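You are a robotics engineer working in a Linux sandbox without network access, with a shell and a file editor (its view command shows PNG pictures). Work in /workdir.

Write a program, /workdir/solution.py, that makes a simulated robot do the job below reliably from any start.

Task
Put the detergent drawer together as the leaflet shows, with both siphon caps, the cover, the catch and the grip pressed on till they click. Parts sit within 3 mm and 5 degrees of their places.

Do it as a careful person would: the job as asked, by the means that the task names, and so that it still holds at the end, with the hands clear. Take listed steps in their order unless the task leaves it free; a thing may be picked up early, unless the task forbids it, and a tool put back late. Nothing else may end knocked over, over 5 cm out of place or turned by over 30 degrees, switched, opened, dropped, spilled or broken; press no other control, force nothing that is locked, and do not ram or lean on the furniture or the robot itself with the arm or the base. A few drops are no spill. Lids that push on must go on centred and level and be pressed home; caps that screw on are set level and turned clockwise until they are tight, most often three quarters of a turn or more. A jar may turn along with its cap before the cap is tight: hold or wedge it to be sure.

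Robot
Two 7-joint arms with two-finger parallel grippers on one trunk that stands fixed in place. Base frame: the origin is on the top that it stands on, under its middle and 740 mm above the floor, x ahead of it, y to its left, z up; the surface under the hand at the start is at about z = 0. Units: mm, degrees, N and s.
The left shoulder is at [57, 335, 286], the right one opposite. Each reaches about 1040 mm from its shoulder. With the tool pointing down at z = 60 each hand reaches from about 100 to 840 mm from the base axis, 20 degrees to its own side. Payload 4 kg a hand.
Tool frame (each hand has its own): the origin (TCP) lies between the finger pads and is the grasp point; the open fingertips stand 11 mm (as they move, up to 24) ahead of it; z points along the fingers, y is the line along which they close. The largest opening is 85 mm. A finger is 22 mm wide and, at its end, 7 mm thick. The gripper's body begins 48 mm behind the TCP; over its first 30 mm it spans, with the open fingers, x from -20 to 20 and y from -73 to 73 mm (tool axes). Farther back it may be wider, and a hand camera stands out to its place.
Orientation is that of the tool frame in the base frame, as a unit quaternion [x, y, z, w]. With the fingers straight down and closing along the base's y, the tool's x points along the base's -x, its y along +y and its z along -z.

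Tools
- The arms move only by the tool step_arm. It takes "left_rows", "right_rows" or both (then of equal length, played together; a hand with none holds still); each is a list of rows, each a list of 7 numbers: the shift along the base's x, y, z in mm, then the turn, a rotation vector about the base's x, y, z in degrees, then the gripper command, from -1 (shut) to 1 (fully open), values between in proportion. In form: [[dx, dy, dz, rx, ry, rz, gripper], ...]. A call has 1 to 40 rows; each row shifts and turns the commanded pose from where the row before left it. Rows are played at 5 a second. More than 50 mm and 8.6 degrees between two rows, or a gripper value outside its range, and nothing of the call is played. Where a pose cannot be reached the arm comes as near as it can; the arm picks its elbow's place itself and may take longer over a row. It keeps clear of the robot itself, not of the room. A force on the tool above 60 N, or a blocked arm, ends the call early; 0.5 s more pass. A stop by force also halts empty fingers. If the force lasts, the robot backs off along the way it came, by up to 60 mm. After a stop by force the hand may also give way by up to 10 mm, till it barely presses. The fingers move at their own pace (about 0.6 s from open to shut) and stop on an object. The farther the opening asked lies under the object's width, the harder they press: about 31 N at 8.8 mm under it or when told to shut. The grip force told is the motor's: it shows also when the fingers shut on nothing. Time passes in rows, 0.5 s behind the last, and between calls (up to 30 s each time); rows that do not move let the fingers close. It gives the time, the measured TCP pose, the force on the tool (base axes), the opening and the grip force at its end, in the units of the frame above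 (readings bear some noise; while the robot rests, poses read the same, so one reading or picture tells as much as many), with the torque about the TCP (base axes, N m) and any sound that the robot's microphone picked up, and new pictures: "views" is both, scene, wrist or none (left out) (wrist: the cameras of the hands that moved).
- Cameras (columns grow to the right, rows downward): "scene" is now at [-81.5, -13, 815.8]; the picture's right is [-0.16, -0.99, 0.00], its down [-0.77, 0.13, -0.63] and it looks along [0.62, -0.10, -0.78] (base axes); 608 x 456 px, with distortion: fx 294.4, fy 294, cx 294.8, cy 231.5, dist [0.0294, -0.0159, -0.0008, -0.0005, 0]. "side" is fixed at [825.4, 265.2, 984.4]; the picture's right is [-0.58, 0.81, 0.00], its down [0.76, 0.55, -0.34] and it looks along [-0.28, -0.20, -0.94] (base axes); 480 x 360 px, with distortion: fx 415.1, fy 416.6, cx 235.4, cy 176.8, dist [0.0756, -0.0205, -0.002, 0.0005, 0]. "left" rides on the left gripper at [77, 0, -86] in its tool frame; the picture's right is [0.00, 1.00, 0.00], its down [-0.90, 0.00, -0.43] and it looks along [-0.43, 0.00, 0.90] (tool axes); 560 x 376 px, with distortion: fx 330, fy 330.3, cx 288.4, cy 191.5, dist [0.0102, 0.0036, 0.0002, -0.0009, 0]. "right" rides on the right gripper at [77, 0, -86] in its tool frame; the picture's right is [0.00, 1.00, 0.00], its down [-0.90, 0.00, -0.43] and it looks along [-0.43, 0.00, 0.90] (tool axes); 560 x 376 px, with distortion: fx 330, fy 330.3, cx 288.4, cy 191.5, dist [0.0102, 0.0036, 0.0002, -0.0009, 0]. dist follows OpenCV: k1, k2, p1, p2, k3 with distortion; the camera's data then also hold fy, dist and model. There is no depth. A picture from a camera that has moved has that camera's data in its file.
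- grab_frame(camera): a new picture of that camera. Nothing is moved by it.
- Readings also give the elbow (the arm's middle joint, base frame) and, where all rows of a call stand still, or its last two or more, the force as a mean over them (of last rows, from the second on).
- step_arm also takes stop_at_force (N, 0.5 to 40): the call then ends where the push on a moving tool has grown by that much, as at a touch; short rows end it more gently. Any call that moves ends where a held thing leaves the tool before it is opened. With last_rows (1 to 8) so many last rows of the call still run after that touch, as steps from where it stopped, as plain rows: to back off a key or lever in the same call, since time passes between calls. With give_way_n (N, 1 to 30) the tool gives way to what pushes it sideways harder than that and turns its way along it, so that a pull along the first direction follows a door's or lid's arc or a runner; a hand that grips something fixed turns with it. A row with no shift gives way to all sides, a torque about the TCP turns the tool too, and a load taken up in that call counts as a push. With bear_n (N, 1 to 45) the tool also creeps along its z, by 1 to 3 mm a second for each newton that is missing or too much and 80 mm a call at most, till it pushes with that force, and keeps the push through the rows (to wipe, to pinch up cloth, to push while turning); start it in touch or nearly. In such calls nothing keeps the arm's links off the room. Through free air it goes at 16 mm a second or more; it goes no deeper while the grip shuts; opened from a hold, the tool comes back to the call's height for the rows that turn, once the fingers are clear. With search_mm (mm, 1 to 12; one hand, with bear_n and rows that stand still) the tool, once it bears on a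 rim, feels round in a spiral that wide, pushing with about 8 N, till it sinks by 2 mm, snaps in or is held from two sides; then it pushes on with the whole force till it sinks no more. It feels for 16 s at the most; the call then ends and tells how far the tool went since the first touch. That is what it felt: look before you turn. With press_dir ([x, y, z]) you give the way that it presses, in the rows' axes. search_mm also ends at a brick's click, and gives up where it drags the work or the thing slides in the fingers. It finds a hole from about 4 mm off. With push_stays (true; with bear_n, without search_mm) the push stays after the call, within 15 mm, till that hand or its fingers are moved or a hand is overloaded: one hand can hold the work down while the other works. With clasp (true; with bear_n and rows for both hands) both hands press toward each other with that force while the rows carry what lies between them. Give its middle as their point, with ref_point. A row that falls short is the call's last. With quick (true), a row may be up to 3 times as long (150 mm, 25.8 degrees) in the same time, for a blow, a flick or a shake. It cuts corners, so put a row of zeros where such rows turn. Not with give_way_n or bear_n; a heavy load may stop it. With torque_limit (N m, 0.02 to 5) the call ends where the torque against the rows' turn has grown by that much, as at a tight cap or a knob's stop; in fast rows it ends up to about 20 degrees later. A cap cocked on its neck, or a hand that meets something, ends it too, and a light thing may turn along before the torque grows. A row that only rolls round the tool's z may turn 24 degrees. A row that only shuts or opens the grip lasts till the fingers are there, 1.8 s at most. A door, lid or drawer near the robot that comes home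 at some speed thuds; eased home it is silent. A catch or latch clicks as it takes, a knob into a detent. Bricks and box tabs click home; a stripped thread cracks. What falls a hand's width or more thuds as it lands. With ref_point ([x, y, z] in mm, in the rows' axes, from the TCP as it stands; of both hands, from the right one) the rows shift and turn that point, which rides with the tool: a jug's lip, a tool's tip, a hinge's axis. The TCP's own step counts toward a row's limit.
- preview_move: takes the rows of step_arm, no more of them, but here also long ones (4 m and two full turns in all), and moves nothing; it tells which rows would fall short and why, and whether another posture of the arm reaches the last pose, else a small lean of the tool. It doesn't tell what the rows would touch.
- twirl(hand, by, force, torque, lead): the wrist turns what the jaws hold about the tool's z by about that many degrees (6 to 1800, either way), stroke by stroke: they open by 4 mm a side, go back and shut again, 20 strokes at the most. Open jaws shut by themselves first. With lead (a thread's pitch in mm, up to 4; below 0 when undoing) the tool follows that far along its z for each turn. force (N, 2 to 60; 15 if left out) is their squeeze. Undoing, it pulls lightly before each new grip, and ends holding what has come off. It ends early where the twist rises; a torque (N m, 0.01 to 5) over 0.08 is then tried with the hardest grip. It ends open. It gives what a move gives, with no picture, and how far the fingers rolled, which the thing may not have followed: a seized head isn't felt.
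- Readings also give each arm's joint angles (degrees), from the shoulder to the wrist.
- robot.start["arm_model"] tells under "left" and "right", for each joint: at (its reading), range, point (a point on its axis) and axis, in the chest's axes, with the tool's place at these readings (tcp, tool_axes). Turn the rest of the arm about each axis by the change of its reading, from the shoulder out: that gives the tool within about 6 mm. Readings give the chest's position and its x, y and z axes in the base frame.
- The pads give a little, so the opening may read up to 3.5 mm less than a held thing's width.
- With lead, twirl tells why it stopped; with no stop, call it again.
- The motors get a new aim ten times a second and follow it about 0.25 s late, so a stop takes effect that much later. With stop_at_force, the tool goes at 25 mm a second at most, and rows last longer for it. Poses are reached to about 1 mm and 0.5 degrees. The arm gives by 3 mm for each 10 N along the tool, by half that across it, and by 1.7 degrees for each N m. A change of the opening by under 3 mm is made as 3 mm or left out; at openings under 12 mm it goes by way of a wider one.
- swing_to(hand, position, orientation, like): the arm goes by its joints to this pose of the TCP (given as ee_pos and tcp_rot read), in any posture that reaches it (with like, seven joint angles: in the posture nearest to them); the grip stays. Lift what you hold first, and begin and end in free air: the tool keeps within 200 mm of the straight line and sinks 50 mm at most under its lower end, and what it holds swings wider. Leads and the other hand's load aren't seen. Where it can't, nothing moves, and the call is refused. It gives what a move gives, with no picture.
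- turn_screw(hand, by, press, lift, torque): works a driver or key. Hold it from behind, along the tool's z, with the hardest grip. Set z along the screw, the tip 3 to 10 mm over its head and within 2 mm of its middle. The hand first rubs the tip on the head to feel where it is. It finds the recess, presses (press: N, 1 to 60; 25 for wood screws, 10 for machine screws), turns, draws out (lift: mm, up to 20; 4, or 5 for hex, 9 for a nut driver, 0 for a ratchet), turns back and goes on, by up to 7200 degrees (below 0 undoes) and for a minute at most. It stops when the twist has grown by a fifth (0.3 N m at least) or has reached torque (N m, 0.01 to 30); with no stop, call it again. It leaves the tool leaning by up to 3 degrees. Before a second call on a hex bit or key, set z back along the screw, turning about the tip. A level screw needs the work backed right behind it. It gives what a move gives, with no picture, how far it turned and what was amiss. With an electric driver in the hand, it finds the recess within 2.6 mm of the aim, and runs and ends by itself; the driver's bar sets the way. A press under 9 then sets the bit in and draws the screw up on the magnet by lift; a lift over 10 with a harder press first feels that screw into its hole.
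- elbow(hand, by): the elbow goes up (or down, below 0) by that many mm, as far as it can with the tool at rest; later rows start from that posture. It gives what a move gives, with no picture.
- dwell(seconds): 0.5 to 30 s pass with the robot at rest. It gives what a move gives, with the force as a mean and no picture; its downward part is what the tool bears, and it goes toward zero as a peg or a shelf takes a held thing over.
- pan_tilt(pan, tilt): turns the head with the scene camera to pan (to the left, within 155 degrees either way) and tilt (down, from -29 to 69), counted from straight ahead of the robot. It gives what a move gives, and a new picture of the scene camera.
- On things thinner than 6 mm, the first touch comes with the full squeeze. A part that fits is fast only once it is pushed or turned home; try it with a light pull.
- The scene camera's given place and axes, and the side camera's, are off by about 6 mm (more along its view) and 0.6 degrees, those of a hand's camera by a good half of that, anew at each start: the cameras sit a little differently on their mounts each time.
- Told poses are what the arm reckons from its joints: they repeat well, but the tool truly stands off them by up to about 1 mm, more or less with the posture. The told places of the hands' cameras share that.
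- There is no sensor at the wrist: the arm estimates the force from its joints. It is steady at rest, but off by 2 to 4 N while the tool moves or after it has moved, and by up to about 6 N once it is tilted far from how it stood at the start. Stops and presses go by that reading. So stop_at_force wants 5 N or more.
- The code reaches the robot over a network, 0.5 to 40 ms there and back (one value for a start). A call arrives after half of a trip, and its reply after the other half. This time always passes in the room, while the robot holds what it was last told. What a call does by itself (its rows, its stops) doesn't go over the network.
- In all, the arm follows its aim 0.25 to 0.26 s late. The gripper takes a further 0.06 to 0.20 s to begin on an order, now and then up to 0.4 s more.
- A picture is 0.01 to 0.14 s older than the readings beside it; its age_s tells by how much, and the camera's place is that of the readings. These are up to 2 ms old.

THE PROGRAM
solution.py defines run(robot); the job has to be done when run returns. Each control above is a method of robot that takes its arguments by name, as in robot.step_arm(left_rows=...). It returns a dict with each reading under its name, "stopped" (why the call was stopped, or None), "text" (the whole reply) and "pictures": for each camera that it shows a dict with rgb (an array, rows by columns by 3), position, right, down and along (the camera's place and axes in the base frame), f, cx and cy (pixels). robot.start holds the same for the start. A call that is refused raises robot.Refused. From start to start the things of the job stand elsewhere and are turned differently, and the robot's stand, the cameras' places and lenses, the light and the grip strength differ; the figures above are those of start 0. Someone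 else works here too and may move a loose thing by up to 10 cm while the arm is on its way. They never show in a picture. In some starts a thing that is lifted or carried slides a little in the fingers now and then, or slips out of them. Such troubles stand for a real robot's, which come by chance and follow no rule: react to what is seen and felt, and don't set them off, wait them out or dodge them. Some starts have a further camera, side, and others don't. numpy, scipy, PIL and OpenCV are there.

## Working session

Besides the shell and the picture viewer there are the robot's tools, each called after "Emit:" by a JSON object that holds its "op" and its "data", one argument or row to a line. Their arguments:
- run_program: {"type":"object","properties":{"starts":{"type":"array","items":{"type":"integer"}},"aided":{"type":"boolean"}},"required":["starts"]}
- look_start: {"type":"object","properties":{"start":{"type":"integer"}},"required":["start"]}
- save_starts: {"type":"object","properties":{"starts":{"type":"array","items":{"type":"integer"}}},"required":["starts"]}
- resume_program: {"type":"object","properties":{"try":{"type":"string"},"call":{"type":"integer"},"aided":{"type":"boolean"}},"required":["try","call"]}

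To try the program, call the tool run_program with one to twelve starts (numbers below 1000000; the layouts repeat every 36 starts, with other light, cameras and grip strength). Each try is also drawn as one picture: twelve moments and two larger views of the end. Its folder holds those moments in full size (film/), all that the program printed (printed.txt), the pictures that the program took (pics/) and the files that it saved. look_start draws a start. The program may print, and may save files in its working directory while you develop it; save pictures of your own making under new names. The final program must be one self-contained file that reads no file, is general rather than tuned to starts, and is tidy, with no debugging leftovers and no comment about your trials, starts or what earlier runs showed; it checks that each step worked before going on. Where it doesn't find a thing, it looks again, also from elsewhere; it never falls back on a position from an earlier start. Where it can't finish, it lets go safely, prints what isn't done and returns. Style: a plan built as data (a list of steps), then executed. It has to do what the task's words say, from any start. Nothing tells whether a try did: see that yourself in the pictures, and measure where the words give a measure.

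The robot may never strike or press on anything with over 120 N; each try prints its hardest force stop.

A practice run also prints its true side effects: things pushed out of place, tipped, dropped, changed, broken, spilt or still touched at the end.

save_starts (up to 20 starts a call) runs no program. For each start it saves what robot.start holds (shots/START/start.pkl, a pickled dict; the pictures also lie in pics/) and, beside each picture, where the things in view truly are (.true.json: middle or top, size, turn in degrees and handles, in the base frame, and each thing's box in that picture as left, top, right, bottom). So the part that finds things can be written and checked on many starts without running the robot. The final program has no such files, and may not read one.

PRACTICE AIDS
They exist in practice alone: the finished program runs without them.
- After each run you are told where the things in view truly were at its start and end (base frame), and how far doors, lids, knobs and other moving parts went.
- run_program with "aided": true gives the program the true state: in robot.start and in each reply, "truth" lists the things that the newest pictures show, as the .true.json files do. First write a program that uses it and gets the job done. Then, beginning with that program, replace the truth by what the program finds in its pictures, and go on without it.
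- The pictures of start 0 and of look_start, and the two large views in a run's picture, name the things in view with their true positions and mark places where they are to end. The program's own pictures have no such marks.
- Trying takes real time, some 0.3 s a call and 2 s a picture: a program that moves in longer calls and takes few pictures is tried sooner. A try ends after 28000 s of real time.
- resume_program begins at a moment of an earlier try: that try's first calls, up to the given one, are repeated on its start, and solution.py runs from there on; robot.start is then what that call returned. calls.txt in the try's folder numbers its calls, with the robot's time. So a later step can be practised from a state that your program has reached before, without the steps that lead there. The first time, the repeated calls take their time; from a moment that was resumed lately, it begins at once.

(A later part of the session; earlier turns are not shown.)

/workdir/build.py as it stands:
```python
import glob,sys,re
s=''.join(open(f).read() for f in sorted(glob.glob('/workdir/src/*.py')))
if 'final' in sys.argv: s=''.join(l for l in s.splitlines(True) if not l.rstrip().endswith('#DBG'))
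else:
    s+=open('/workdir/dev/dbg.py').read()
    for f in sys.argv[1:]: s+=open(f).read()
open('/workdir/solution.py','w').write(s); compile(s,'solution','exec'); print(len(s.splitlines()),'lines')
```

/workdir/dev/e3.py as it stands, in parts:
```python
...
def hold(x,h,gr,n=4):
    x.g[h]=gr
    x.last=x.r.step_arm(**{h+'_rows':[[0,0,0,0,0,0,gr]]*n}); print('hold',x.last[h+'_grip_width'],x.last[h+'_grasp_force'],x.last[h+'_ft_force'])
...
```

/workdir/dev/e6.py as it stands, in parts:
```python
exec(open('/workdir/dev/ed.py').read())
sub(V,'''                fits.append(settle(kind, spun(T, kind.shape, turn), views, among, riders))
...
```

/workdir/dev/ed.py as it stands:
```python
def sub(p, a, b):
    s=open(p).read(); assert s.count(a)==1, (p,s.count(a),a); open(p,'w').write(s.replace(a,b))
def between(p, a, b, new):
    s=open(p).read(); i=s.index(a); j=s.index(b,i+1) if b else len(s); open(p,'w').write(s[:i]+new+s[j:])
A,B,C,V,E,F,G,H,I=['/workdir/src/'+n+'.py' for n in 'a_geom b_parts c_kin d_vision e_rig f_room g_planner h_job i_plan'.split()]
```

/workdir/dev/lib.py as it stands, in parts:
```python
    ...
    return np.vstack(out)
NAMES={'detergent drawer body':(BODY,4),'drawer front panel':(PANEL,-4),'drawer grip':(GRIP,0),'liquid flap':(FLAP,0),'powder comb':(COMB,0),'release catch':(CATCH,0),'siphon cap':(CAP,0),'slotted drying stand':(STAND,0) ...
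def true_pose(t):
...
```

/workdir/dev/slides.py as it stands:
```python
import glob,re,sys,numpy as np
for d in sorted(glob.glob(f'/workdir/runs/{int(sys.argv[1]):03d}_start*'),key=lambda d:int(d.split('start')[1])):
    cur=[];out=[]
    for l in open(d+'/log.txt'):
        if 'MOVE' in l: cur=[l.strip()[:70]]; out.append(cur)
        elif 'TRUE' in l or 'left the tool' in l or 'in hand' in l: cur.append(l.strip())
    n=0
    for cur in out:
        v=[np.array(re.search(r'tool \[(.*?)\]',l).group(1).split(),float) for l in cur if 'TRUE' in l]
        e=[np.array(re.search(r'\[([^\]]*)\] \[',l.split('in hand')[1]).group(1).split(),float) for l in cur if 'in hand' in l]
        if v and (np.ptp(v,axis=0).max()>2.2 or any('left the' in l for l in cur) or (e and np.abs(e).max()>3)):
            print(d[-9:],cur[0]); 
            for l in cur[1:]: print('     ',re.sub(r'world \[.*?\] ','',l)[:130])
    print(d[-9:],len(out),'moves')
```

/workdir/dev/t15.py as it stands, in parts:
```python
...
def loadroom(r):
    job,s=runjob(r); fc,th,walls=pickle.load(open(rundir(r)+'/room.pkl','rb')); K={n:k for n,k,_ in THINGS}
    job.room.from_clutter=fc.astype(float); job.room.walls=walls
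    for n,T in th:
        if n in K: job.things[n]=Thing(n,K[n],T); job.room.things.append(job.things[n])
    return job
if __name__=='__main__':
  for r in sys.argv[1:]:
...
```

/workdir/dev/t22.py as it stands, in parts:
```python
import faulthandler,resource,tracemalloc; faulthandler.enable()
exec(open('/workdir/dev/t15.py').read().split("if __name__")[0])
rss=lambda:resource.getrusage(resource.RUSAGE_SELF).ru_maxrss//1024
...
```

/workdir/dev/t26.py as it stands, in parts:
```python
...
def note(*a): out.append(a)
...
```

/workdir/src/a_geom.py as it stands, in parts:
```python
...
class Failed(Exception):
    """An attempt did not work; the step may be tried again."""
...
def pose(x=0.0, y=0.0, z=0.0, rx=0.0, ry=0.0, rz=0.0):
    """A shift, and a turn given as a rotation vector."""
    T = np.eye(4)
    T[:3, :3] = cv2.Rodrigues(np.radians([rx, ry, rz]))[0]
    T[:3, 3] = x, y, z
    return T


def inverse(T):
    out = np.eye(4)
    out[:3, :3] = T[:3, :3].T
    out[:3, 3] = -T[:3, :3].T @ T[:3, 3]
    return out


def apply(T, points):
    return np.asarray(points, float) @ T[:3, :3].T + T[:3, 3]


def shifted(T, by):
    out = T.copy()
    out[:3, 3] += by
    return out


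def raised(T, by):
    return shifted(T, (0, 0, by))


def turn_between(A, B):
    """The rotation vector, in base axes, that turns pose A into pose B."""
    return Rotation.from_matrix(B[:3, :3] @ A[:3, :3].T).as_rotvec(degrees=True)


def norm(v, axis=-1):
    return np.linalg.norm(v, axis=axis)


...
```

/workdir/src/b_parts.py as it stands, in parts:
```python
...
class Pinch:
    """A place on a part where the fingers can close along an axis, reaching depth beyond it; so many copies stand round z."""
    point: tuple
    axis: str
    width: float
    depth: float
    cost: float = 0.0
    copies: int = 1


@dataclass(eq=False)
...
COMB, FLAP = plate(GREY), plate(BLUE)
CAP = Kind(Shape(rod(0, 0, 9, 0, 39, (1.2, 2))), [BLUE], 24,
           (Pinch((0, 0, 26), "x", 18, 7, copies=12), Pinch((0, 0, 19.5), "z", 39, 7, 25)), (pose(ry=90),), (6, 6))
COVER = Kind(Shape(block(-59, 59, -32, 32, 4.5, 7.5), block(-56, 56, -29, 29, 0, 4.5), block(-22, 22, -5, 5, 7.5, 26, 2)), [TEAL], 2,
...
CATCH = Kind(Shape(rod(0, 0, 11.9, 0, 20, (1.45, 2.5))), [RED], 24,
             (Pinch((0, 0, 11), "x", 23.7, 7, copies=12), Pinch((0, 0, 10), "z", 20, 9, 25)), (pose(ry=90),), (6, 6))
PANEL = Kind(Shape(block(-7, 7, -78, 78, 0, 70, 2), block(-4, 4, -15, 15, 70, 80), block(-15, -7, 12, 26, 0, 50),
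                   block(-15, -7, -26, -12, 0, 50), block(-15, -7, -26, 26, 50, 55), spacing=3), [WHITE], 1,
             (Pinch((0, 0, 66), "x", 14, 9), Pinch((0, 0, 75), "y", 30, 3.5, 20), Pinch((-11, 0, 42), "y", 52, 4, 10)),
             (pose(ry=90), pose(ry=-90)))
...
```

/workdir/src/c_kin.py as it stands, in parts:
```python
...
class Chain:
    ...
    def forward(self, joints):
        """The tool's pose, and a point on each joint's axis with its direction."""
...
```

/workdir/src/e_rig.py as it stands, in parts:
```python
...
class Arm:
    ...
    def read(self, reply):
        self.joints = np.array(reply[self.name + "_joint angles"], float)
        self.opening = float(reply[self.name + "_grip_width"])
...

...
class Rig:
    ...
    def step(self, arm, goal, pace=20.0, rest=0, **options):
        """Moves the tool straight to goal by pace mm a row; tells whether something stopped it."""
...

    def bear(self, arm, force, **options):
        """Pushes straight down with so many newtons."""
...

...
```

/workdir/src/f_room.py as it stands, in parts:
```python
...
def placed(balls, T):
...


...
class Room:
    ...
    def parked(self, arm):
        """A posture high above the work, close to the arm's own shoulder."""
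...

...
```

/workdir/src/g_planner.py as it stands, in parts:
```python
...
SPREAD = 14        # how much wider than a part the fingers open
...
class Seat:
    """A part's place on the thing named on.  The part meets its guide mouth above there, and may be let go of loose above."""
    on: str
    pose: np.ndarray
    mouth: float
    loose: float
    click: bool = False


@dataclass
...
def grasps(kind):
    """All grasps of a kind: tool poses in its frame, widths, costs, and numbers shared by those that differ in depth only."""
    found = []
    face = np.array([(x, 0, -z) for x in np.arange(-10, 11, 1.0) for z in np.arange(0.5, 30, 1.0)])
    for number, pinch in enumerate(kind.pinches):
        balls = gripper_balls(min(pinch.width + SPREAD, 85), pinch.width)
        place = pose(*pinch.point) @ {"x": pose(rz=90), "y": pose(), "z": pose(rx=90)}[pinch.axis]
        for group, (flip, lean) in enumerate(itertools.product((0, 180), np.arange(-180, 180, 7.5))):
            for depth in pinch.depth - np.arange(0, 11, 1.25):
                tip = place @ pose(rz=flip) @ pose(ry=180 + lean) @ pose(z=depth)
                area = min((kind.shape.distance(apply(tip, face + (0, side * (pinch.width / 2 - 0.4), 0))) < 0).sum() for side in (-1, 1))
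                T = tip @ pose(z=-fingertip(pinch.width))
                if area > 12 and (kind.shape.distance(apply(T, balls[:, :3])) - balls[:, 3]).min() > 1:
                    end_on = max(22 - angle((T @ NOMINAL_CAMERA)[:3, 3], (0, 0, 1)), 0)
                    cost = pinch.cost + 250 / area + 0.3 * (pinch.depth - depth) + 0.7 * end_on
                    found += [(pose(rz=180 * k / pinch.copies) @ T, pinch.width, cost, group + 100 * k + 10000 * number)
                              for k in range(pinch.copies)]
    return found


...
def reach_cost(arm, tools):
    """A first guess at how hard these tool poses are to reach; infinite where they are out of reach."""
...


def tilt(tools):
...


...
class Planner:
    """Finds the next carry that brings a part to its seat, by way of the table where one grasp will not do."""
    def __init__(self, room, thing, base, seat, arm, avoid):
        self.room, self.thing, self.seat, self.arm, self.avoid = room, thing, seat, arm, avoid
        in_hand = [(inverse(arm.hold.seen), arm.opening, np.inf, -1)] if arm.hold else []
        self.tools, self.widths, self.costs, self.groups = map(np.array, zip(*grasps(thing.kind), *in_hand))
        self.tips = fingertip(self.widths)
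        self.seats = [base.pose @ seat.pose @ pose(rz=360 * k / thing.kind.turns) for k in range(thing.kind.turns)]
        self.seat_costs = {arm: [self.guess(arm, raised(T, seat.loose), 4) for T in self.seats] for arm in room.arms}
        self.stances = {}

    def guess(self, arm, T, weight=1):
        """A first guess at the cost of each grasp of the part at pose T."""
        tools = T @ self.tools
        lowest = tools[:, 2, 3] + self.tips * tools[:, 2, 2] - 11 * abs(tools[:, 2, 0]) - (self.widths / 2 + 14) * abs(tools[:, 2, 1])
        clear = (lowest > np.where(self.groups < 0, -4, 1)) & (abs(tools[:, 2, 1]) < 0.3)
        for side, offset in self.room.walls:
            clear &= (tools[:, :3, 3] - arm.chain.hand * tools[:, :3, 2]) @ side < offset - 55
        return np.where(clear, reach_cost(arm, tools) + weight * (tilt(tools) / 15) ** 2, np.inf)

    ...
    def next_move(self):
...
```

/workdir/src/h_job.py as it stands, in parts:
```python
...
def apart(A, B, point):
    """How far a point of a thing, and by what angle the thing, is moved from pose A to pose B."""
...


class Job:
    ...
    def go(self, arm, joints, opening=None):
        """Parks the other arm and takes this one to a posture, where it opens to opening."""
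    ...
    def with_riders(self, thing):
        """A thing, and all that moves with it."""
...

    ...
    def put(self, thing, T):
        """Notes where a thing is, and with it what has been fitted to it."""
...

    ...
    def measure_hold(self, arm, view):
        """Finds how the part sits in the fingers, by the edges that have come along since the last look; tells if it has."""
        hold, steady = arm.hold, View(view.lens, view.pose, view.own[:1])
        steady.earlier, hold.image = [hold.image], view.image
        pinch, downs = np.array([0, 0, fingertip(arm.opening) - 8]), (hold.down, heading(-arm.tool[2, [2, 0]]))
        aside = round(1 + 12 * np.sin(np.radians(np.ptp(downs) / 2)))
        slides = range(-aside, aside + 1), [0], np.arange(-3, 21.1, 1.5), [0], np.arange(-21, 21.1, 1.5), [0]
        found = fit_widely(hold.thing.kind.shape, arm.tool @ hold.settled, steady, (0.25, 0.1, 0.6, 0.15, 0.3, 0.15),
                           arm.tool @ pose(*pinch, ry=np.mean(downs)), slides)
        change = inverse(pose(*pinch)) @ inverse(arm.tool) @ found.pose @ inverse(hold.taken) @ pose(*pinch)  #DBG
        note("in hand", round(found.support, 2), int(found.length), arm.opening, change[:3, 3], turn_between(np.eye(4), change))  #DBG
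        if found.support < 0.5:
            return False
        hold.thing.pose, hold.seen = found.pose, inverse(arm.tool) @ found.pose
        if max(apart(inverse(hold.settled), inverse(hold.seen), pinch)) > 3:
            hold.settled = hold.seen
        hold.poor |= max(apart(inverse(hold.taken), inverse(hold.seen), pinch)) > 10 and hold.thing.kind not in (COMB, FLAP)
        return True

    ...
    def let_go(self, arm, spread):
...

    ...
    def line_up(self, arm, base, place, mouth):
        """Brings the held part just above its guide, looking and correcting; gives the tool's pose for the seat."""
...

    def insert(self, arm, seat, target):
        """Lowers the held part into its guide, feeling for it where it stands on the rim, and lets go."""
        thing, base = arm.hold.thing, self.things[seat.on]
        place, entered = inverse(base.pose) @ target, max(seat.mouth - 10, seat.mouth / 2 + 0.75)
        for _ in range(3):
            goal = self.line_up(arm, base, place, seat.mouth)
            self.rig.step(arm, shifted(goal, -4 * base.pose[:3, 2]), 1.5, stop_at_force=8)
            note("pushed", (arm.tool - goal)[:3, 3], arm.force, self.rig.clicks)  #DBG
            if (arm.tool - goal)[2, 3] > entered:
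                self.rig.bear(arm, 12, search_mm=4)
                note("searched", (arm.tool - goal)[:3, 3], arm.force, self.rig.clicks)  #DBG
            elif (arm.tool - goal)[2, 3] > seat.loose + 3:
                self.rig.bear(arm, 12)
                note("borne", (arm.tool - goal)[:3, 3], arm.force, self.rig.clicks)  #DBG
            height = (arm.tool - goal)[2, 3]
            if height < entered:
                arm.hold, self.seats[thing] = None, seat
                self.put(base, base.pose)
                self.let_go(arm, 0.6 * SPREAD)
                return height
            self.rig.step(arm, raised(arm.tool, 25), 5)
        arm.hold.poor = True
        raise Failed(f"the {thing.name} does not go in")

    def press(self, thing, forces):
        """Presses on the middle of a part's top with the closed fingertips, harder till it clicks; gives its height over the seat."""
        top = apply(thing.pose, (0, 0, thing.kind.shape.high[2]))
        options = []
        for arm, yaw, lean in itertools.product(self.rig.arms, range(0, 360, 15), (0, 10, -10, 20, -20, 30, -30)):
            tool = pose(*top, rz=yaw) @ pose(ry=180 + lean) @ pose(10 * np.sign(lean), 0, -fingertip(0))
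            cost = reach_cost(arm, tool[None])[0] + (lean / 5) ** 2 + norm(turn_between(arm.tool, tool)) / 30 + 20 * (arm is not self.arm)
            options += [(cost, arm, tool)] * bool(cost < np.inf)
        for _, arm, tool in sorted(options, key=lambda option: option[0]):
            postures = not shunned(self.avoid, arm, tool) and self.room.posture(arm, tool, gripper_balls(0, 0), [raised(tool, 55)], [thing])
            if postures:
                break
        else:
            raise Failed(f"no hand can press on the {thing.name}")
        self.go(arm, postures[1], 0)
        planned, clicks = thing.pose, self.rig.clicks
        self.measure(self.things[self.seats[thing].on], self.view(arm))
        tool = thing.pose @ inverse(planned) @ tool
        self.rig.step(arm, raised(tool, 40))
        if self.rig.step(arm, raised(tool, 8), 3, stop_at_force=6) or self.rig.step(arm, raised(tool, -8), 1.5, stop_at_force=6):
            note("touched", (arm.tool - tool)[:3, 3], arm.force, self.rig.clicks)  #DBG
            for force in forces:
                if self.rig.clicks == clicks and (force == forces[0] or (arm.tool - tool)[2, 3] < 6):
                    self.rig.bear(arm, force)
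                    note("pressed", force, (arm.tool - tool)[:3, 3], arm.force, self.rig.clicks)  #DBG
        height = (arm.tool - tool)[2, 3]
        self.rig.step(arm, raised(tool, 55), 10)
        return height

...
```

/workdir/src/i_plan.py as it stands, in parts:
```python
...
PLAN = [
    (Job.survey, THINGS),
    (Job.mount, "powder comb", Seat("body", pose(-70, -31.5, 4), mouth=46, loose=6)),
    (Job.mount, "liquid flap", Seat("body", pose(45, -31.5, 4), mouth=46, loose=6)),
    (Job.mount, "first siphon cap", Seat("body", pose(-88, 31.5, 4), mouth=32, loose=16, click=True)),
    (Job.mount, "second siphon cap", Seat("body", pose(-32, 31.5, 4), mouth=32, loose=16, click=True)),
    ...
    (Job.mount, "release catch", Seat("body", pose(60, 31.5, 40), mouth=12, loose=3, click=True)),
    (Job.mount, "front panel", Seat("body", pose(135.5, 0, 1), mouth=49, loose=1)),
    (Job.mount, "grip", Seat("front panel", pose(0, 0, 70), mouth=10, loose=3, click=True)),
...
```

```bash
cd /workdir && cat > /tmp/e2.py <<'EOF'
exec(open('/workdir/dev/ed.py').read())
sub(B,'''    """A place on a part where the fingers can close along an axis, reaching depth beyond it; so many copies stand round z."""''',
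'''    """A place on a part where the fingers can close along an axis, reaching depth beyond it.

    So many copies of it stand round z, and the fingers may be set off sideways from it by up to play.
    """''')
sub(B,"    copies: int = 1\n","    copies: int = 1\n    play: float = 0.0\n")
sub(B,'Pinch((0, 0, 75), "y", 30, 3.5, 20)','Pinch((0, 0, 75), "y", 30, 6, 20, play=8)')
sub(B,'Pinch((0, 0, 19.5), "z", 39, 7, 25)','Pinch((0, 0, 19.5), "z", 39, 7, 25, play=7)')
sub(B,'Pinch((0, 0, 10), "z", 20, 9, 25)','Pinch((0, 0, 10), "z", 20, 9, 25, play=7)')
between(G,"        for group, (flip, lean) in enumerate(","                area = ",'''        offsets = np.unique(np.linspace(-pinch.play, pinch.play, 5))
        for group, (flip, lean, offset) in enumerate(itertools.product((0, 180), np.arange(-180, 180, 7.5), offsets)):
            for depth in pinch.depth - np.arange(0, 11, 1.25):
                tip = place @ pose(rz=flip) @ pose(ry=180 + lean) @ pose(offset, 0, depth)
''')
sub(G,"cost = pinch.cost + 250 / area + 0.3 * (pinch.depth - depth) + 0.7 * end_on","cost = pinch.cost + 250 / area + 0.3 * (pinch.depth - depth + abs(offset)) + 0.7 * end_on")
sub(G,"group + 100 * k + 10000 * number)","group + 500 * k + 10000 * number)")
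sub(G,'''    def guess(self, arm, T, weight=1):
        """A first guess at the cost of each grasp of the part at pose T."""''','''    def guess(self, arm, T, seated=False):
        """A first guess at the cost of each grasp of the part at pose T."""''')
sub(G,"raised(T, seat.loose), 4) for","raised(T, seat.loose), True) for")
sub(G,"        return np.where(clear, reach_cost(arm, tools) + weight * (tilt(tools) / 15) ** 2, np.inf)",
'''        leaning = (tilt(tools) / 7.5) ** 2 + ((tilt(tools) - 45).clip(0) / 2) ** 2 if seated else (tilt(tools) / 15) ** 2
        return np.where(clear, reach_cost(arm, tools) + leaning + (12 * tools[:, 2, 1]) ** 2, np.inf)''')
sub(H,"        hold.poor |= max(apart(inverse(hold.taken), inverse(hold.seen), pinch)) > 10 and hold.thing.kind not in (COMB, FLAP)",
"        hold.poor |= norm(turn_between(hold.taken, hold.seen)) > 12 and hold.thing.kind not in (COMB, FLAP)")
EOF
python /tmp/e2.py; cat > dev/t27.py <<'EOF'
exec(open('/workdir/dev/t15.py').read().split("if __name__")[0])
job=loadroom('19.24')
for arm in job.rig.arms: arm.joints=job.room.parked(arm); arm.tool=arm.chain.forward(arm.joints)[0]
for _,name,seat in PLAN[1:7]: job.seats[job.things[name]]=seat
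job.put(job.things['body'],job.things['body'].pose)
for k in (PANEL,CAP,CATCH): t=time.time(); print(len(grasps(k)),time.time()-t)
thing=job.things['front panel']; seat=PLAN[7][2]
for rest in (1,2):
  for yaw in range(0,360,60):
    T=pose(rz=yaw)@PANEL.rests[rest]; thing.pose=shifted(T,np.array([654,-62,0])-apply(T,PANEL.shape.middle)*(1,1,0)); t=time.time(); s=''
    try:
      for _ in range(4):
        m=Planner(job.room,thing,job.things['body'],seat,job.arm,[]).next_move()
        s+=f' | {m.arm.name} {tilt(thing.pose@m.grasp):.0f}/{tilt(m.target@m.grasp):.0f} w{m.width} up{m.target[2,2]:.0f} c{m.cost:.0f}'
        thing.pose=m.target
        if m.seated: break
    except Failed as e: s+=str(e)
    print(rest,yaw,s,round(time.time()-t,1))
EOF
python dev/t27.py
```

```text
820 5.2393715381622314
14448 2.103530168533325
14400 1.9579439163208008
1 0  | left 8/8 w52 up0 c16 | left 38/52 w52 up1 c43 | left 0/0 w14 up1 c2 2.1
1 60  | right 0/0 w52 up0 c21 | left 38/52 w52 up1 c43 | left 8/7 w14 up1 c6 2.5
1 120  | left 38/52 w52 up1 c43 | left 8/7 w14 up1 c7 1.2
1 180  | left 60/30 w30 up1 c67 1.2
1 240  | right 38/52 w52 up1 c51 | left 8/7 w14 up1 c6 0.9
1 300  | right 30/60 w52 up1 c48 | left 8/7 w14 up1 c7 0.8
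2 0  | right 60/30 w30 up1 c72 1.0
2 60  | right 30/60 w30 up1 c61 | left 0/0 w14 up1 c9 0.9
2 120  | right 30/60 w30 up1 c65 | left 0/0 w14 up1 c9 0.9
2 180  | right 0/0 w30 up0 c38 | left 38/52 w30 up1 c50 | left 7/7 w14 up1 c9 2.8
2 240  | left 0/0 w30 up0 c39 | right 60/30 w30 up1 c80 2.5
2 300  | left 38/52 w30 up1 c52 | left 0/0 w14 up1 c9 1.2
```

```bash
cd /workdir && cat > /tmp/e3.py <<'EOF'
exec(open('/workdir/dev/ed.py').read())
between(H,"    def insert(self","    def press(self",'''    def elbow_room(self, thing, base, place):
        """The least shift of base that lets a part come down beside it, clear of its neighbours; None if there is no need."""
        def gap(kind, T, shift):
            return self.room.gap(placed(np.insert(kind.shape.points, 3, 0, 1), shifted(T, shift)), [thing, *self.with_riders(base)])

        for shift in sorted(itertools.product(range(-28, 29, 4), range(-28, 29, 4), [0]), key=lambda s: np.hypot(s[0], 1.5 * s[1])):
            shift = base.pose[:3, :3] @ shift
            if gap(thing.kind, base.pose @ place, shift) > 6 and gap(base.kind, base.pose, shift) > min(gap(base.kind, base.pose, 0) - 1, 4):
                return shift if shift.any() else None
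        return None

    def insert(self, arm, seat, target):
        """Lowers the held part into its guide, feeling for it where it stands on the rim, and lets go.

        Where the part would come down on a neighbour, it first draws the thing that it is fitted to aside.
        """
        thing, base = arm.hold.thing, self.things[seat.on]
        place, entered = inverse(base.pose) @ target, max(seat.mouth - 10, seat.mouth / 2 + 0.75)

        def height():
            return (arm.tool - goal)[2, 3]

        for _ in range(3):
            goal = self.line_up(arm, base, place, seat.mouth)
            aside = self.elbow_room(thing, base, place) if seat.overhangs else None
            self.rig.step(arm, shifted(goal, (-20 if aside is None else 25) * base.pose[:3, 2]), 1.5, stop_at_force=8)
            note("pushed", (arm.tool - goal)[:3, 3], arm.force, self.rig.clicks, aside)  #DBG
            if height() > entered:
                self.rig.bear(arm, 12, search_mm=4)
                note("searched", (arm.tool - goal)[:3, 3], arm.force, self.rig.clicks)  #DBG
            if aside is not None and height() < entered:
                self.rig.step(arm, raised(arm.tool, 25 - height()), 3)
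                self.rig.step(arm, shifted(arm.tool, aside), 2, stop_at_force=15)
                self.put(base, shifted(base.pose, aside))
                self.rig.step(arm, raised(arm.tool, -40), 1.5, stop_at_force=8)
                note("drawn", (arm.tool - goal)[:3, 3], arm.force)  #DBG
            if seat.loose + 3 < height() < entered:
                self.rig.bear(arm, 12)
                note("borne", (arm.tool - goal)[:3, 3], arm.force, self.rig.clicks)  #DBG
            left_at = height()
            if left_at < entered:
                arm.hold, self.seats[thing] = None, seat
                self.put(base, base.pose)
                self.let_go(arm, 0.6 * SPREAD)
                return left_at
            self.rig.step(arm, raised(arm.tool, 25), 5)
        arm.hold.poor = True
        raise Failed(f"the {thing.name} does not go in")

''')
sub(G,"    click: bool = False\n","    click: bool = False\n    overhangs: bool = False\n")
sub(I,"mouth=49, loose=1)","mouth=49, loose=1, overhangs=True)")
EOF
python /tmp/e3.py; cat > dev/t28.py <<'EOF'
exec(open('/workdir/dev/t15.py').read().split("if __name__")[0])
for r in sys.argv[1:]:
    job=loadroom(r)
    for _,name,seat in PLAN[1:7]: job.seats[job.things[name]]=seat
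    b=job.things['body']; job.put(b,b.pose); t=time.time()
    a=job.elbow_room(job.things['front panel'],b,PLAN[7][2].pose); print(r,None if a is None else a@b.pose[:3,:3],round(time.time()-t,2))
EOF
python dev/t28.py 19.{19,20,21,22,23,24,25,27,28,29} 18.{6..17} 17.{0..5} | tr '\n' ';'
```

```text
19.19 None 0.01;19.20 None 0.0;19.21 None 0.01;19.22 None 0.01;19.23 None 0.0;19.24 None 0.01;19.25 None 0.0;19.27 None 0.0;19.28 [-4.  0. -0.] 0.0;19.29 None 0.0;18.6 None 0.0;18.7 None 0.0;18.8 None 0.0;18.9 None 0.0;18.10 None 0.01;18.11 None 0.0;18.12 None 0.0;18.13 None 0.0;Traceback (most recent call last):
  File "/workdir/dev/t28.py", line 3, in <module>
    job=loadroom(r)
  File "<string>", line 3, in loadroom
FileNotFoundError: [Errno 2] No such file or directory: '/workdir/runs/018_start14/room.pkl'
```

```bash
cd /workdir && for d in runs/01[789]_start*; do n=$(grep -c "TROUBLE.*left the fingers" $d/log.txt); [ $n -gt 0 ] && { echo "$d: $(grep -B1 'TROUBLE.*left the fingers' $d/log.txt | grep -v '^--' | sed 's/.*>> \([a-z_]*\) .*/\1/; s/.*TROUBLE the \(.*\) has left.*/\1;/' | cut -c1-30 | tr '\n' ' ')"; }; done; python dev/slides.py 19 2>/dev/null | tail -15 | cut -c1-160
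```

```text
runs/017_start5: swing_to first siphon cap; swing_to second siphon cap; 
runs/018_start12: swing_to second siphon cap; 
runs/018_start15: step_arm first siphon cap; 
runs/018_start17: swing_to first siphon cap; 
runs/019_start21: swing_to release catch; 
runs/019_start22: swing_to softener cover; 
runs/019_start24: swing_to front panel; 
runs/019_start25: step_arm liquid flap; swing_to release catch; step_arm release catch; 
runs/019_start29: swing_to first siphon cap; 
      [233 495s]    TRUE 42 softener cover tool [ 1.23 -0.16  3.7 ] tilt 0 0 down [ 0.13 -0.    0.99]
      [233 495s] in hand 0.81 929 9.9 [ 0.9  -0.05  4.83] [ 0.03 -0.58  0.07]
9_start29 [247 518s] MOVE release catch left 22 22 23.7 True [191.46 417.6   39.
      [259 536s]    TRUE 45 release catch tool [-0.03 -0.28  0.07] tilt 0 0 down [0.38 0.   0.92]
      [264 540s]    TRUE 46 release catch tool [-0.07  0.21 -4.07] tilt 2 0 down [ 0.38 -0.    0.93]
      [264 540s] in hand 0.47 121 23.1 [0.11 0.04 0.43] [-0.01  0.03  0.  ]
      [267 544s]    TRUE 47 release catch tool [-0.49 -0.55 -3.52] tilt 3 0 down [0.38 0.01 0.92]
      [267 544s] in hand 1.0 122 23.1 [-1.87  0.07 -0.63] [-0.02 -2.81 -0.  ]
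      [270 549s]    TRUE 48 release catch tool [ 0.34  0.05 -3.48] tilt 0 2 down [0.35 0.   0.94]
      [270 549s] in hand 1.0 122 23.1 [-1.77  0.06 -0.75] [-0.01 -2.88 -0.  ]
9_start29 [284 576s] MOVE front panel left 7 8 14 False [227.79  91.88   0.  ]
      [296 595s]    TRUE 51 drawer front panel tool [ 0.4   0.49 -1.86] tilt 0 0 down [0.13 0.   0.99]
      [300 604s]    TRUE 52 drawer front panel tool [ 0.93 -0.26  3.19] tilt 0 0 down [ 0.13 -0.    0.99]
      [300 604s] in hand 0.82 1009 13.6 [ 0.06 -0.09  1.37] [-0.07 -0.24  0.09]
9_start29 12 moves
```

```bash
cd /workdir && python build.py
```

```text
1750 lines
```

Emit:
{"op": "run_program", "data": {
  "starts": [30,31,32,33,34,35,18,24,25,27,28,17],
  "aided": true
}}

```text
start 30: the program ran to its end; ended at 575 s after 308 calls; force stops 0; side effects: none; picture: runs/020_start30/film.png
truly, at the start (base frame, mm): detergent drawer body middle [568.0, 140.0, 26.0], turned 122.0 degrees; liquid flap middle [739.0, 96.0, 38.0], turned 170.0 degrees; powder comb middle [788.0, 87.0, 38.0], turned 170.0 degrees; drawer front panel middle [246.0, 90.0, 40.0], turned -136.0 degrees; siphon cap middle [693.0, -60.0, 9.0], turned 119.0 degrees; siphon cap middle [769.0, -43.0, 9.0], turned -156.0 degrees; softener cover middle [587.0, -108.0, 13.0], turned -52.0 degrees; release catch middle [299.0, -148.0, 10.0], turned 70.0 degrees; drawer grip middle [415.0, -121.0, 8.0], turned 64.0 degrees; detergent drawer leaflet middle [556.0, -326.0, 133.0], turned 178.0 degrees
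truly, at the end (base frame, mm): detergent drawer body middle [562.0, 130.0, 26.0], turned 127.0 degrees; liquid flap middle [562.0, 182.0, 37.0], turned 127.0 degrees; powder comb middle [632.0, 90.0, 37.0], turned 127.0 degrees; drawer front panel middle [485.0, 232.0, 41.0], turned 127.0 degrees; siphon cap middle [592.0, 37.0, 24.0], turned -69.0 degrees; siphon cap middle [559.0, 82.0, 24.0], turned -136.0 degrees; softener cover middle [576.0, 60.0, 58.0], turned -53.0 degrees; release catch middle [503.0, 155.0, 50.0], turned -163.0 degrees; drawer grip middle [482.0, 235.0, 79.0], turned 127.0 degrees

start 31: the program ran to its end; ended at 685 s after 363 calls; force stops 0; side effects: none; picture: runs/020_start31/film.png
truly, at the start (base frame, mm): detergent drawer body middle [575.0, 181.0, 26.0], turned 85.0 degrees; liquid flap middle [771.0, -5.0, 38.0], turned 166.0 degrees; powder comb middle [820.0, -17.0, 38.0], turned 166.0 degrees; drawer front panel middle [369.0, 22.0, 40.0], turned -168.0 degrees; siphon cap middle [715.0, 88.0, 9.0], turned 151.0 degrees; siphon cap middle [670.0, 5.0, 9.0], turned 109.0 degrees; softener cover middle [564.0, -107.0, 13.0], turned 164.0 degrees; release catch middle [479.0, -29.0, 10.0], turned 167.0 degrees; drawer grip middle [433.0, -145.0, 8.0], turned -32.0 degrees; detergent drawer leaflet middle [495.0, -332.0, 133.0], turned 173.0 degrees
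truly, at the end (base frame, mm): detergent drawer body middle [580.0, 177.0, 26.0], turned 85.0 degrees; liquid flap middle [614.0, 215.0, 37.0], turned -95.0 degrees; powder comb middle [605.0, 100.0, 37.0], turned -95.0 degrees; drawer front panel middle [591.0, 304.0, 41.0], turned 85.0 degrees; siphon cap middle [545.0, 144.0, 24.0], turned 131.0 degrees; siphon cap middle [540.0, 88.0, 24.0], turned -74.0 degrees; softener cover middle [543.0, 116.0, 58.0], turned -95.0 degrees; release catch middle [553.0, 235.0, 50.0], turned -108.0 degrees; drawer grip middle [592.0, 309.0, 79.0], turned 85.0 degrees

start 32: the program ran to its end; ended at 532 s after 340 calls; force stops 0; side effects: none; picture: runs/020_start32/film.png
truly, at the start (base frame, mm): detergent drawer body middle [394.0, 138.0, 26.0], turned 72.0 degrees; liquid flap middle [640.0, -4.0, 38.0], turned -162.0 degrees; powder comb middle [688.0, 12.0, 38.0], turned -162.0 degrees; drawer front panel middle [170.0, 59.0, 40.0], turned 24.0 degrees; siphon cap middle [666.0, -184.0, 9.0], turned 153.0 degrees; siphon cap middle [637.0, -97.0, 9.0], turned -61.0 degrees; softener cover middle [313.0, -88.0, 13.0], turned -177.0 degrees; release catch middle [255.0, 1.0, 10.0], turned 167.0 degrees; drawer grip middle [198.0, -81.0, 8.0], turned 168.0 degrees; detergent drawer leaflet middle [342.0, -339.0, 133.0], turned -174.0 degrees; slotted drying stand middle [664.0, 4.0, 9.0], turned -162.0 degrees; medium bamboo cane middle [765.0, 0.0, 17.0], turned -180.0 degrees
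truly, at the end (base frame, mm): detergent drawer body middle [393.0, 137.0, 26.0], turned 72.0 degrees; liquid flap middle [640.0, -4.0, 38.0], turned -162.0 degrees; powder comb middle [400.0, 57.0, 37.0], turned -108.0 degrees; drawer front panel middle [170.0, 59.0, 40.0], turned 24.0 degrees; siphon cap middle [666.0, -184.0, 9.0], turned 153.0 degrees; siphon cap middle [637.0, -97.0, 9.0], turned -61.0 degrees; softener cover middle [313.0, -88.0, 13.0], turned -177.0 degrees; release catch middle [255.0, 1.0, 10.0], turned 167.0 degrees; drawer grip middle [198.0, -81.0, 8.0], turned 168.0 degrees
Stopped, as the powder comb is nowhere to be seen.  Not fitted: powder comb, liquid flap, first siphon cap, second siphon cap, softener cover, release catch, front panel, grip.

start 33: the program ran to its end; ended at 498 s after 326 calls; force stops 0; side effects: none; picture: runs/020_start33/film.png
truly, at the start (base frame, mm): detergent drawer body middle [522.0, 153.0, 26.0], turned -135.0 degrees; liquid flap middle [795.0, 72.0, 38.0], turned -157.0 degrees; powder comb middle [841.0, 92.0, 38.0], turned -157.0 degrees; drawer front panel middle [344.0, 132.0, 40.0], turned -11.0 degrees; siphon cap middle [450.0, -146.0, 9.0], turned -52.0 degrees; siphon cap middle [666.0, -114.0, 9.0], turned -136.0 degrees; softener cover middle [537.0, -58.0, 13.0], turned -160.0 degrees; release catch middle [505.0, -150.0, 10.0], turned -107.0 degrees; drawer grip middle [367.0, -94.0, 8.0], turned -151.0 degrees; detergent drawer leaflet middle [470.0, -302.0, 133.0], turned 175.0 degrees
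truly, at the end (base frame, mm): detergent drawer body middle [522.0, 153.0, 26.0], turned -135.0 degrees; liquid flap middle [794.0, 72.0, 38.0], turned -157.0 degrees; powder comb middle [611.0, 205.0, 53.0], turned -135.0 degrees; drawer front panel middle [344.0, 132.0, 40.0], turned -11.0 degrees; siphon cap middle [450.0, -146.0, 9.0], turned -52.0 degrees; siphon cap middle [666.0, -114.0, 9.0], turned -136.0 degrees; softener cover middle [537.0, -58.0, 13.0], turned -160.0 degrees; release catch middle [505.0, -150.0, 10.0], turned -107.0 degrees; drawer grip middle [367.0, -94.0, 8.0], turned -151.0 degrees
Stopped, as the powder comb is nowhere to be seen.  Not fitted: powder comb, liquid flap, first siphon cap, second siphon cap, softener cover, release catch, front panel, grip.

start 34: the program ran to its end; ended at 510 s after 278 calls; force stops 0; side effects: none; picture: runs/020_start34/film.png
truly, at the start (base frame, mm): detergent drawer body middle [270.0, 505.0, 26.0], turned -99.0 degrees; liquid flap middle [453.0, 608.0, 38.0], turned -162.0 degrees; powder comb middle [501.0, 624.0, 38.0], turned -162.0 degrees; drawer front panel middle [281.0, 299.0, 40.0], turned 137.0 degrees; siphon cap middle [638.0, 540.0, 9.0], turned 167.0 degrees; siphon cap middle [525.0, 423.0, 9.0], turned 93.0 degrees; softener cover middle [417.0, 314.0, 13.0], turned 30.0 degrees; release catch middle [372.0, 182.0, 10.0], turned 121.0 degrees; drawer grip middle [285.0, 188.0, 8.0], turned 166.0 degrees; slotted drying stand middle [477.0, 616.0, 9.0], turned -162.0 degrees; detergent drawer leaflet middle [568.0, 168.0, 133.0], turned -140.0 degrees; medium bamboo cane middle [611.0, 683.0, 17.0], turned -135.0 degrees; thick bamboo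 cane middle [642.0, 714.0, 19.0], turned -135.0 degrees; thin bamboo cane middle [674.0, 745.0, 16.0], turned -135.0 degrees; cane rest middle [689.0, 760.0, 7.0], turned -135.0 degrees; thin bamboo cane middle [705.0, 776.0, 16.0], turned -135.0 degrees
truly, at the end (base frame, mm): detergent drawer body middle [273.0, 509.0, 26.0], turned -99.0 degrees; liquid flap middle [235.0, 474.0, 37.0], turned -99.0 degrees; powder comb middle [254.0, 587.0, 37.0], turned -99.0 degrees; drawer front panel middle [253.0, 383.0, 41.0], turned -99.0 degrees; siphon cap middle [310.0, 539.0, 24.0], turned 6.0 degrees; siphon cap middle [319.0, 595.0, 24.0], turned -24.0 degrees; softener cover middle [314.0, 567.0, 58.0], turned 81.0 degrees; release catch middle [295.0, 448.0, 50.0], turned -158.0 degrees; drawer grip middle [253.0, 379.0, 79.0], turned -99.0 degrees

start 35: the program ran to its end; ended at 581 s after 335 calls; force stops 0; side effects: none; picture: runs/020_start35/film.png
truly, at the start (base frame, mm): detergent drawer body middle [392.0, 148.0, 26.0], turned -133.0 degrees; liquid flap middle [629.0, -33.0, 38.0], turned 162.0 degrees; powder comb middle [677.0, -48.0, 38.0], turned 162.0 degrees; drawer front panel middle [166.0, 135.0, 40.0], turned 178.0 degrees; siphon cap middle [662.0, -187.0, 9.0], turned 152.0 degrees; siphon cap middle [647.0, 111.0, 9.0], turned 147.0 degrees; softener cover middle [317.0, -124.0, 13.0], turned -169.0 degrees; release catch middle [560.0, 64.0, 10.0], turned -12.0 degrees; drawer grip middle [181.0, 0.0, 8.0], turned -157.0 degrees; detergent drawer leaflet middle [391.0, -329.0, 133.0], turned -169.0 degrees; slotted drying stand middle [653.0, -41.0, 9.0], turned 162.0 degrees; medium bamboo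 cane middle [765.0, 0.0, 17.0], turned -180.0 degrees
truly, at the end (base frame, mm): detergent drawer body middle [391.0, 151.0, 26.0], turned -132.0 degrees; liquid flap middle [340.0, 141.0, 37.0], turned -132.0 degrees; powder comb middle [417.0, 227.0, 37.0], turned -132.0 degrees; drawer front panel middle [307.0, 56.0, 41.0], turned -132.0 degrees; siphon cap middle [476.0, 198.0, 24.0], turned 154.0 degrees; siphon cap middle [439.0, 157.0, 24.0], turned -178.0 degrees; softener cover middle [457.0, 178.0, 58.0], turned -132.0 degrees; release catch middle [377.0, 88.0, 50.0], turned -68.0 degrees; drawer grip middle [304.0, 53.0, 79.0], turned -132.0 degrees

start 18: the program ran to its end; ended at 728 s after 388 calls; force stops 0; side effects: none; picture: runs/020_start18/film.png
truly, at the start (base frame, mm): detergent drawer body middle [470.0, 131.0, 26.0], turned -168.0 degrees; liquid flap middle [696.0, 98.0, 38.0], turned -146.0 degrees; powder comb middle [738.0, 126.0, 38.0], turned -146.0 degrees; drawer front panel middle [284.0, 2.0, 40.0], turned -2.0 degrees; siphon cap middle [461.0, -100.0, 9.0], turned -47.0 degrees; siphon cap middle [490.0, 7.0, 9.0], turned 89.0 degrees; softener cover middle [594.0, -58.0, 13.0], turned -156.0 degrees; release catch middle [401.0, -97.0, 10.0], turned 152.0 degrees; drawer grip middle [448.0, -40.0, 8.0], turned -93.0 degrees; detergent drawer leaflet middle [490.0, -266.0, 133.0], turned 175.0 degrees; slotted drying stand middle [717.0, 112.0, 9.0], turned -146.0 degrees
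truly, at the end (base frame, mm): detergent drawer body middle [473.0, 133.0, 26.0], turned -168.0 degrees; liquid flap middle [426.0, 155.0, 37.0], turned -168.0 degrees; powder comb middle [539.0, 179.0, 37.0], turned -168.0 degrees; drawer front panel middle [348.0, 108.0, 41.0], turned -168.0 degrees; siphon cap middle [569.0, 121.0, 24.0], turned 89.0 degrees; siphon cap middle [515.0, 109.0, 24.0], turned 173.0 degrees; softener cover middle [542.0, 115.0, 58.0], turned -169.0 degrees; release catch middle [424.0, 91.0, 50.0], turned 70.0 degrees; drawer grip middle [343.0, 107.0, 79.0], turned 12.0 degrees

start 24: the program ran to its end; ended at 660 s after 421 calls; force stops 0; side effects: none; picture: runs/020_start24/film.png
truly, at the start (base frame, mm): detergent drawer body middle [503.0, 147.0, 26.0], turned -51.0 degrees; liquid flap middle [701.0, 95.0, 38.0], turned 170.0 degrees; powder comb middle [751.0, 87.0, 38.0], turned 170.0 degrees; drawer front panel middle [266.0, 201.0, 40.0], turned -147.0 degrees; siphon cap middle [715.0, -63.0, 9.0], turned -143.0 degrees; siphon cap middle [775.0, -73.0, 9.0], turned -150.0 degrees; softener cover middle [533.0, -76.0, 13.0], turned -92.0 degrees; release catch middle [325.0, 75.0, 10.0], turned -125.0 degrees; drawer grip middle [305.0, -115.0, 8.0], turned -80.0 degrees; detergent drawer leaflet middle [522.0, -269.0, 133.0], turned 175.0 degrees; slotted drying stand middle [726.0, 91.0, 9.0], turned 170.0 degrees
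truly, at the end (base frame, mm): detergent drawer body middle [504.0, 148.0, 26.0], turned -50.0 degrees; liquid flap middle [497.0, 205.0, 37.0], turned 130.0 degrees; powder comb middle [585.0, 100.0, 28.0], turned 130.0 degrees; drawer front panel middle [266.0, 201.0, 40.0], turned -147.0 degrees; siphon cap middle [538.0, 60.0, 24.0], turned -142.0 degrees; siphon cap middle [775.0, -73.0, 9.0], turned -150.0 degrees; softener cover middle [533.0, -76.0, 13.0], turned -92.0 degrees; release catch middle [325.0, 75.0, 10.0], turned -125.0 degrees; drawer grip middle [305.0, -115.0, 8.0], turned -80.0 degrees
Stopped, as the first siphon cap is nowhere to be seen.  Not fitted: first siphon cap, second siphon cap, softener cover, release catch, front panel, grip.

start 25: the program ran to its end; ended at 874 s after 500 calls; force stops 0; side effects: none; picture: runs/020_start25/film.png
truly, at the start (base frame, mm): detergent drawer body middle [580.0, 185.0, 26.0], turned -126.0 degrees; liquid flap middle [778.0, 76.0, 38.0], turned 173.0 degrees; powder comb middle [828.0, 70.0, 38.0], turned 173.0 degrees; drawer front panel middle [373.0, 19.0, 40.0], turned 179.0 degrees; siphon cap middle [602.0, -35.0, 9.0], turned -47.0 degrees; siphon cap middle [699.0, -64.0, 9.0], turned -106.0 degrees; softener cover middle [276.0, 20.0, 13.0], turned 14.0 degrees; release catch middle [634.0, -83.0, 10.0], turned -90.0 degrees; drawer grip middle [444.0, -11.0, 8.0], turned 78.0 degrees; detergent drawer leaflet middle [501.0, -310.0, 133.0], turned -176.0 degrees
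truly, at the end (base frame, mm): detergent drawer body middle [586.0, 180.0, 26.0], turned -127.0 degrees; liquid flap middle [537.0, 165.0, 37.0], turned -127.0 degrees; powder comb middle [605.0, 258.0, 37.0], turned -127.0 degrees; drawer front panel middle [511.0, 77.0, 41.0], turned -127.0 degrees; siphon cap middle [666.0, 235.0, 24.0], turned 128.0 degrees; siphon cap middle [633.0, 190.0, 24.0], turned 109.0 degrees; softener cover middle [650.0, 213.0, 58.0], turned 53.0 degrees; release catch middle [578.0, 116.0, 50.0], turned -7.0 degrees; drawer grip middle [463.0, 195.0, 8.0], turned 87.0 degrees
Stopped, as no grasp takes the grip to its seat.  Not fitted: grip.

start 27: the program ran to its end; ended at 504 s after 282 calls; force stops 0; side effects: none; picture: runs/020_start27/film.png
truly, at the start (base frame, mm): detergent drawer body middle [624.0, 219.0, 26.0], turned -155.0 degrees; liquid flap middle [689.0, 7.0, 38.0], turned -154.0 degrees; powder comb middle [733.0, 29.0, 38.0], turned -154.0 degrees; drawer front panel middle [317.0, 98.0, 40.0], turned 151.0 degrees; siphon cap middle [730.0, -175.0, 9.0], turned -175.0 degrees; siphon cap middle [742.0, -105.0, 9.0], turned -151.0 degrees; softener cover middle [243.0, -49.0, 13.0], turned -1.0 degrees; release catch middle [506.0, -115.0, 10.0], turned 150.0 degrees; drawer grip middle [545.0, 43.0, 8.0], turned 166.0 degrees; detergent drawer leaflet middle [550.0, -324.0, 133.0], turned 173.0 degrees; slotted drying stand middle [711.0, 18.0, 9.0], turned -154.0 degrees
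truly, at the end (base frame, mm): detergent drawer body middle [623.0, 221.0, 26.0], turned -153.0 degrees; liquid flap middle [572.0, 230.0, 37.0], turned -153.0 degrees; powder comb middle [675.0, 282.0, 37.0], turned -153.0 degrees; drawer front panel middle [509.0, 164.0, 41.0], turned -153.0 degrees; siphon cap middle [669.0, 209.0, 24.0], turned 110.0 degrees; siphon cap middle [720.0, 234.0, 24.0], turned 132.0 degrees; softener cover middle [695.0, 221.0, 58.0], turned 27.0 degrees; release catch middle [587.0, 168.0, 50.0], turned 87.0 degrees; drawer grip middle [506.0, 162.0, 79.0], turned -153.0 degrees

start 28: the program ran to its end; ended at 586 s after 323 calls; force stops 0; side effects: none; picture: runs/020_start28/film.png
truly, at the start (base frame, mm): detergent drawer body middle [522.0, 115.0, 26.0], turned -73.0 degrees; liquid flap middle [666.0, 5.0, 38.0], turned 174.0 degrees; powder comb middle [716.0, 0.0, 38.0], turned 174.0 degrees; drawer front panel middle [233.0, 114.0, 40.0], turned -50.0 degrees; siphon cap middle [595.0, -167.0, 9.0], turned 130.0 degrees; siphon cap middle [443.0, -123.0, 9.0], turned -122.0 degrees; softener cover middle [559.0, -89.0, 13.0], turned -171.0 degrees; release catch middle [359.0, 43.0, 10.0], turned 25.0 degrees; drawer grip middle [264.0, -109.0, 8.0], turned -100.0 degrees; detergent drawer leaflet middle [484.0, -329.0, 133.0], turned -173.0 degrees; slotted drying stand middle [691.0, 2.0, 9.0], turned 174.0 degrees
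truly, at the end (base frame, mm): detergent drawer body middle [520.0, 116.0, 26.0], turned -74.0 degrees; liquid flap middle [500.0, 67.0, 37.0], turned 106.0 degrees; powder comb middle [469.0, 179.0, 37.0], turned -74.0 degrees; drawer front panel middle [555.0, -7.0, 41.0], turned -74.0 degrees; siphon cap middle [540.0, 159.0, 24.0], turned 105.0 degrees; siphon cap middle [525.0, 213.0, 24.0], turned 180.0 degrees; softener cover middle [533.0, 186.0, 58.0], turned -74.0 degrees; release catch middle [566.0, 71.0, 50.0], turned 40.0 degrees; drawer grip middle [556.0, -12.0, 79.0], turned -74.0 degrees

start 17: the program ran to its end; ended at 526 s after 259 calls; force stops 0; side effects: none; picture: runs/020_start17/film.png
truly, at the start (base frame, mm): detergent drawer body middle [208.0, 417.0, 26.0], turned -51.0 degrees; liquid flap middle [399.0, 421.0, 38.0], turned -123.0 degrees; powder comb middle [426.0, 463.0, 38.0], turned -123.0 degrees; drawer front panel middle [130.0, 205.0, 40.0], turned -44.0 degrees; siphon cap middle [343.0, 114.0, 9.0], turned 154.0 degrees; siphon cap middle [263.0, 235.0, 9.0], turned 86.0 degrees; softener cover middle [373.0, 279.0, 13.0], turned 91.0 degrees; release catch middle [60.0, 48.0, 10.0], turned -43.0 degrees; drawer grip middle [261.0, 111.0, 8.0], turned 133.0 degrees; slotted drying stand middle [413.0, 442.0, 9.0], turned -123.0 degrees; detergent drawer leaflet middle [560.0, 85.0, 133.0], turned -144.0 degrees; medium bamboo cane middle [541.0, 541.0, 17.0], turned -135.0 degrees; thick bamboo cane middle [572.0, 572.0, 19.0], turned -135.0 degrees; thin bamboo cane middle [603.0, 603.0, 16.0], turned -135.0 degrees; cane rest middle [619.0, 619.0, 7.0], turned -135.0 degrees; thin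 bamboo cane middle [634.0, 634.0, 16.0], turned -135.0 degrees
truly, at the end (base frame, mm): detergent drawer body middle [207.0, 418.0, 26.0], turned -51.0 degrees; liquid flap middle [209.0, 366.0, 37.0], turned 129.0 degrees; powder comb middle [136.0, 455.0, 37.0], turned -51.0 degrees; drawer front panel middle [130.0, 205.0, 40.0], turned -44.0 degrees; siphon cap middle [173.0, 509.0, 24.0], turned -81.0 degrees; siphon cap middle [209.0, 466.0, 24.0], turned -32.0 degrees; softener cover middle [191.0, 488.0, 58.0], turned 129.0 degrees; release catch middle [60.0, 48.0, 10.0], turned -43.0 degrees; drawer grip middle [261.0, 111.0, 8.0], turned 133.0 degrees
Stopped, as no grasp takes the release catch to its seat.  Not fitted: release catch, front panel, grip.
```

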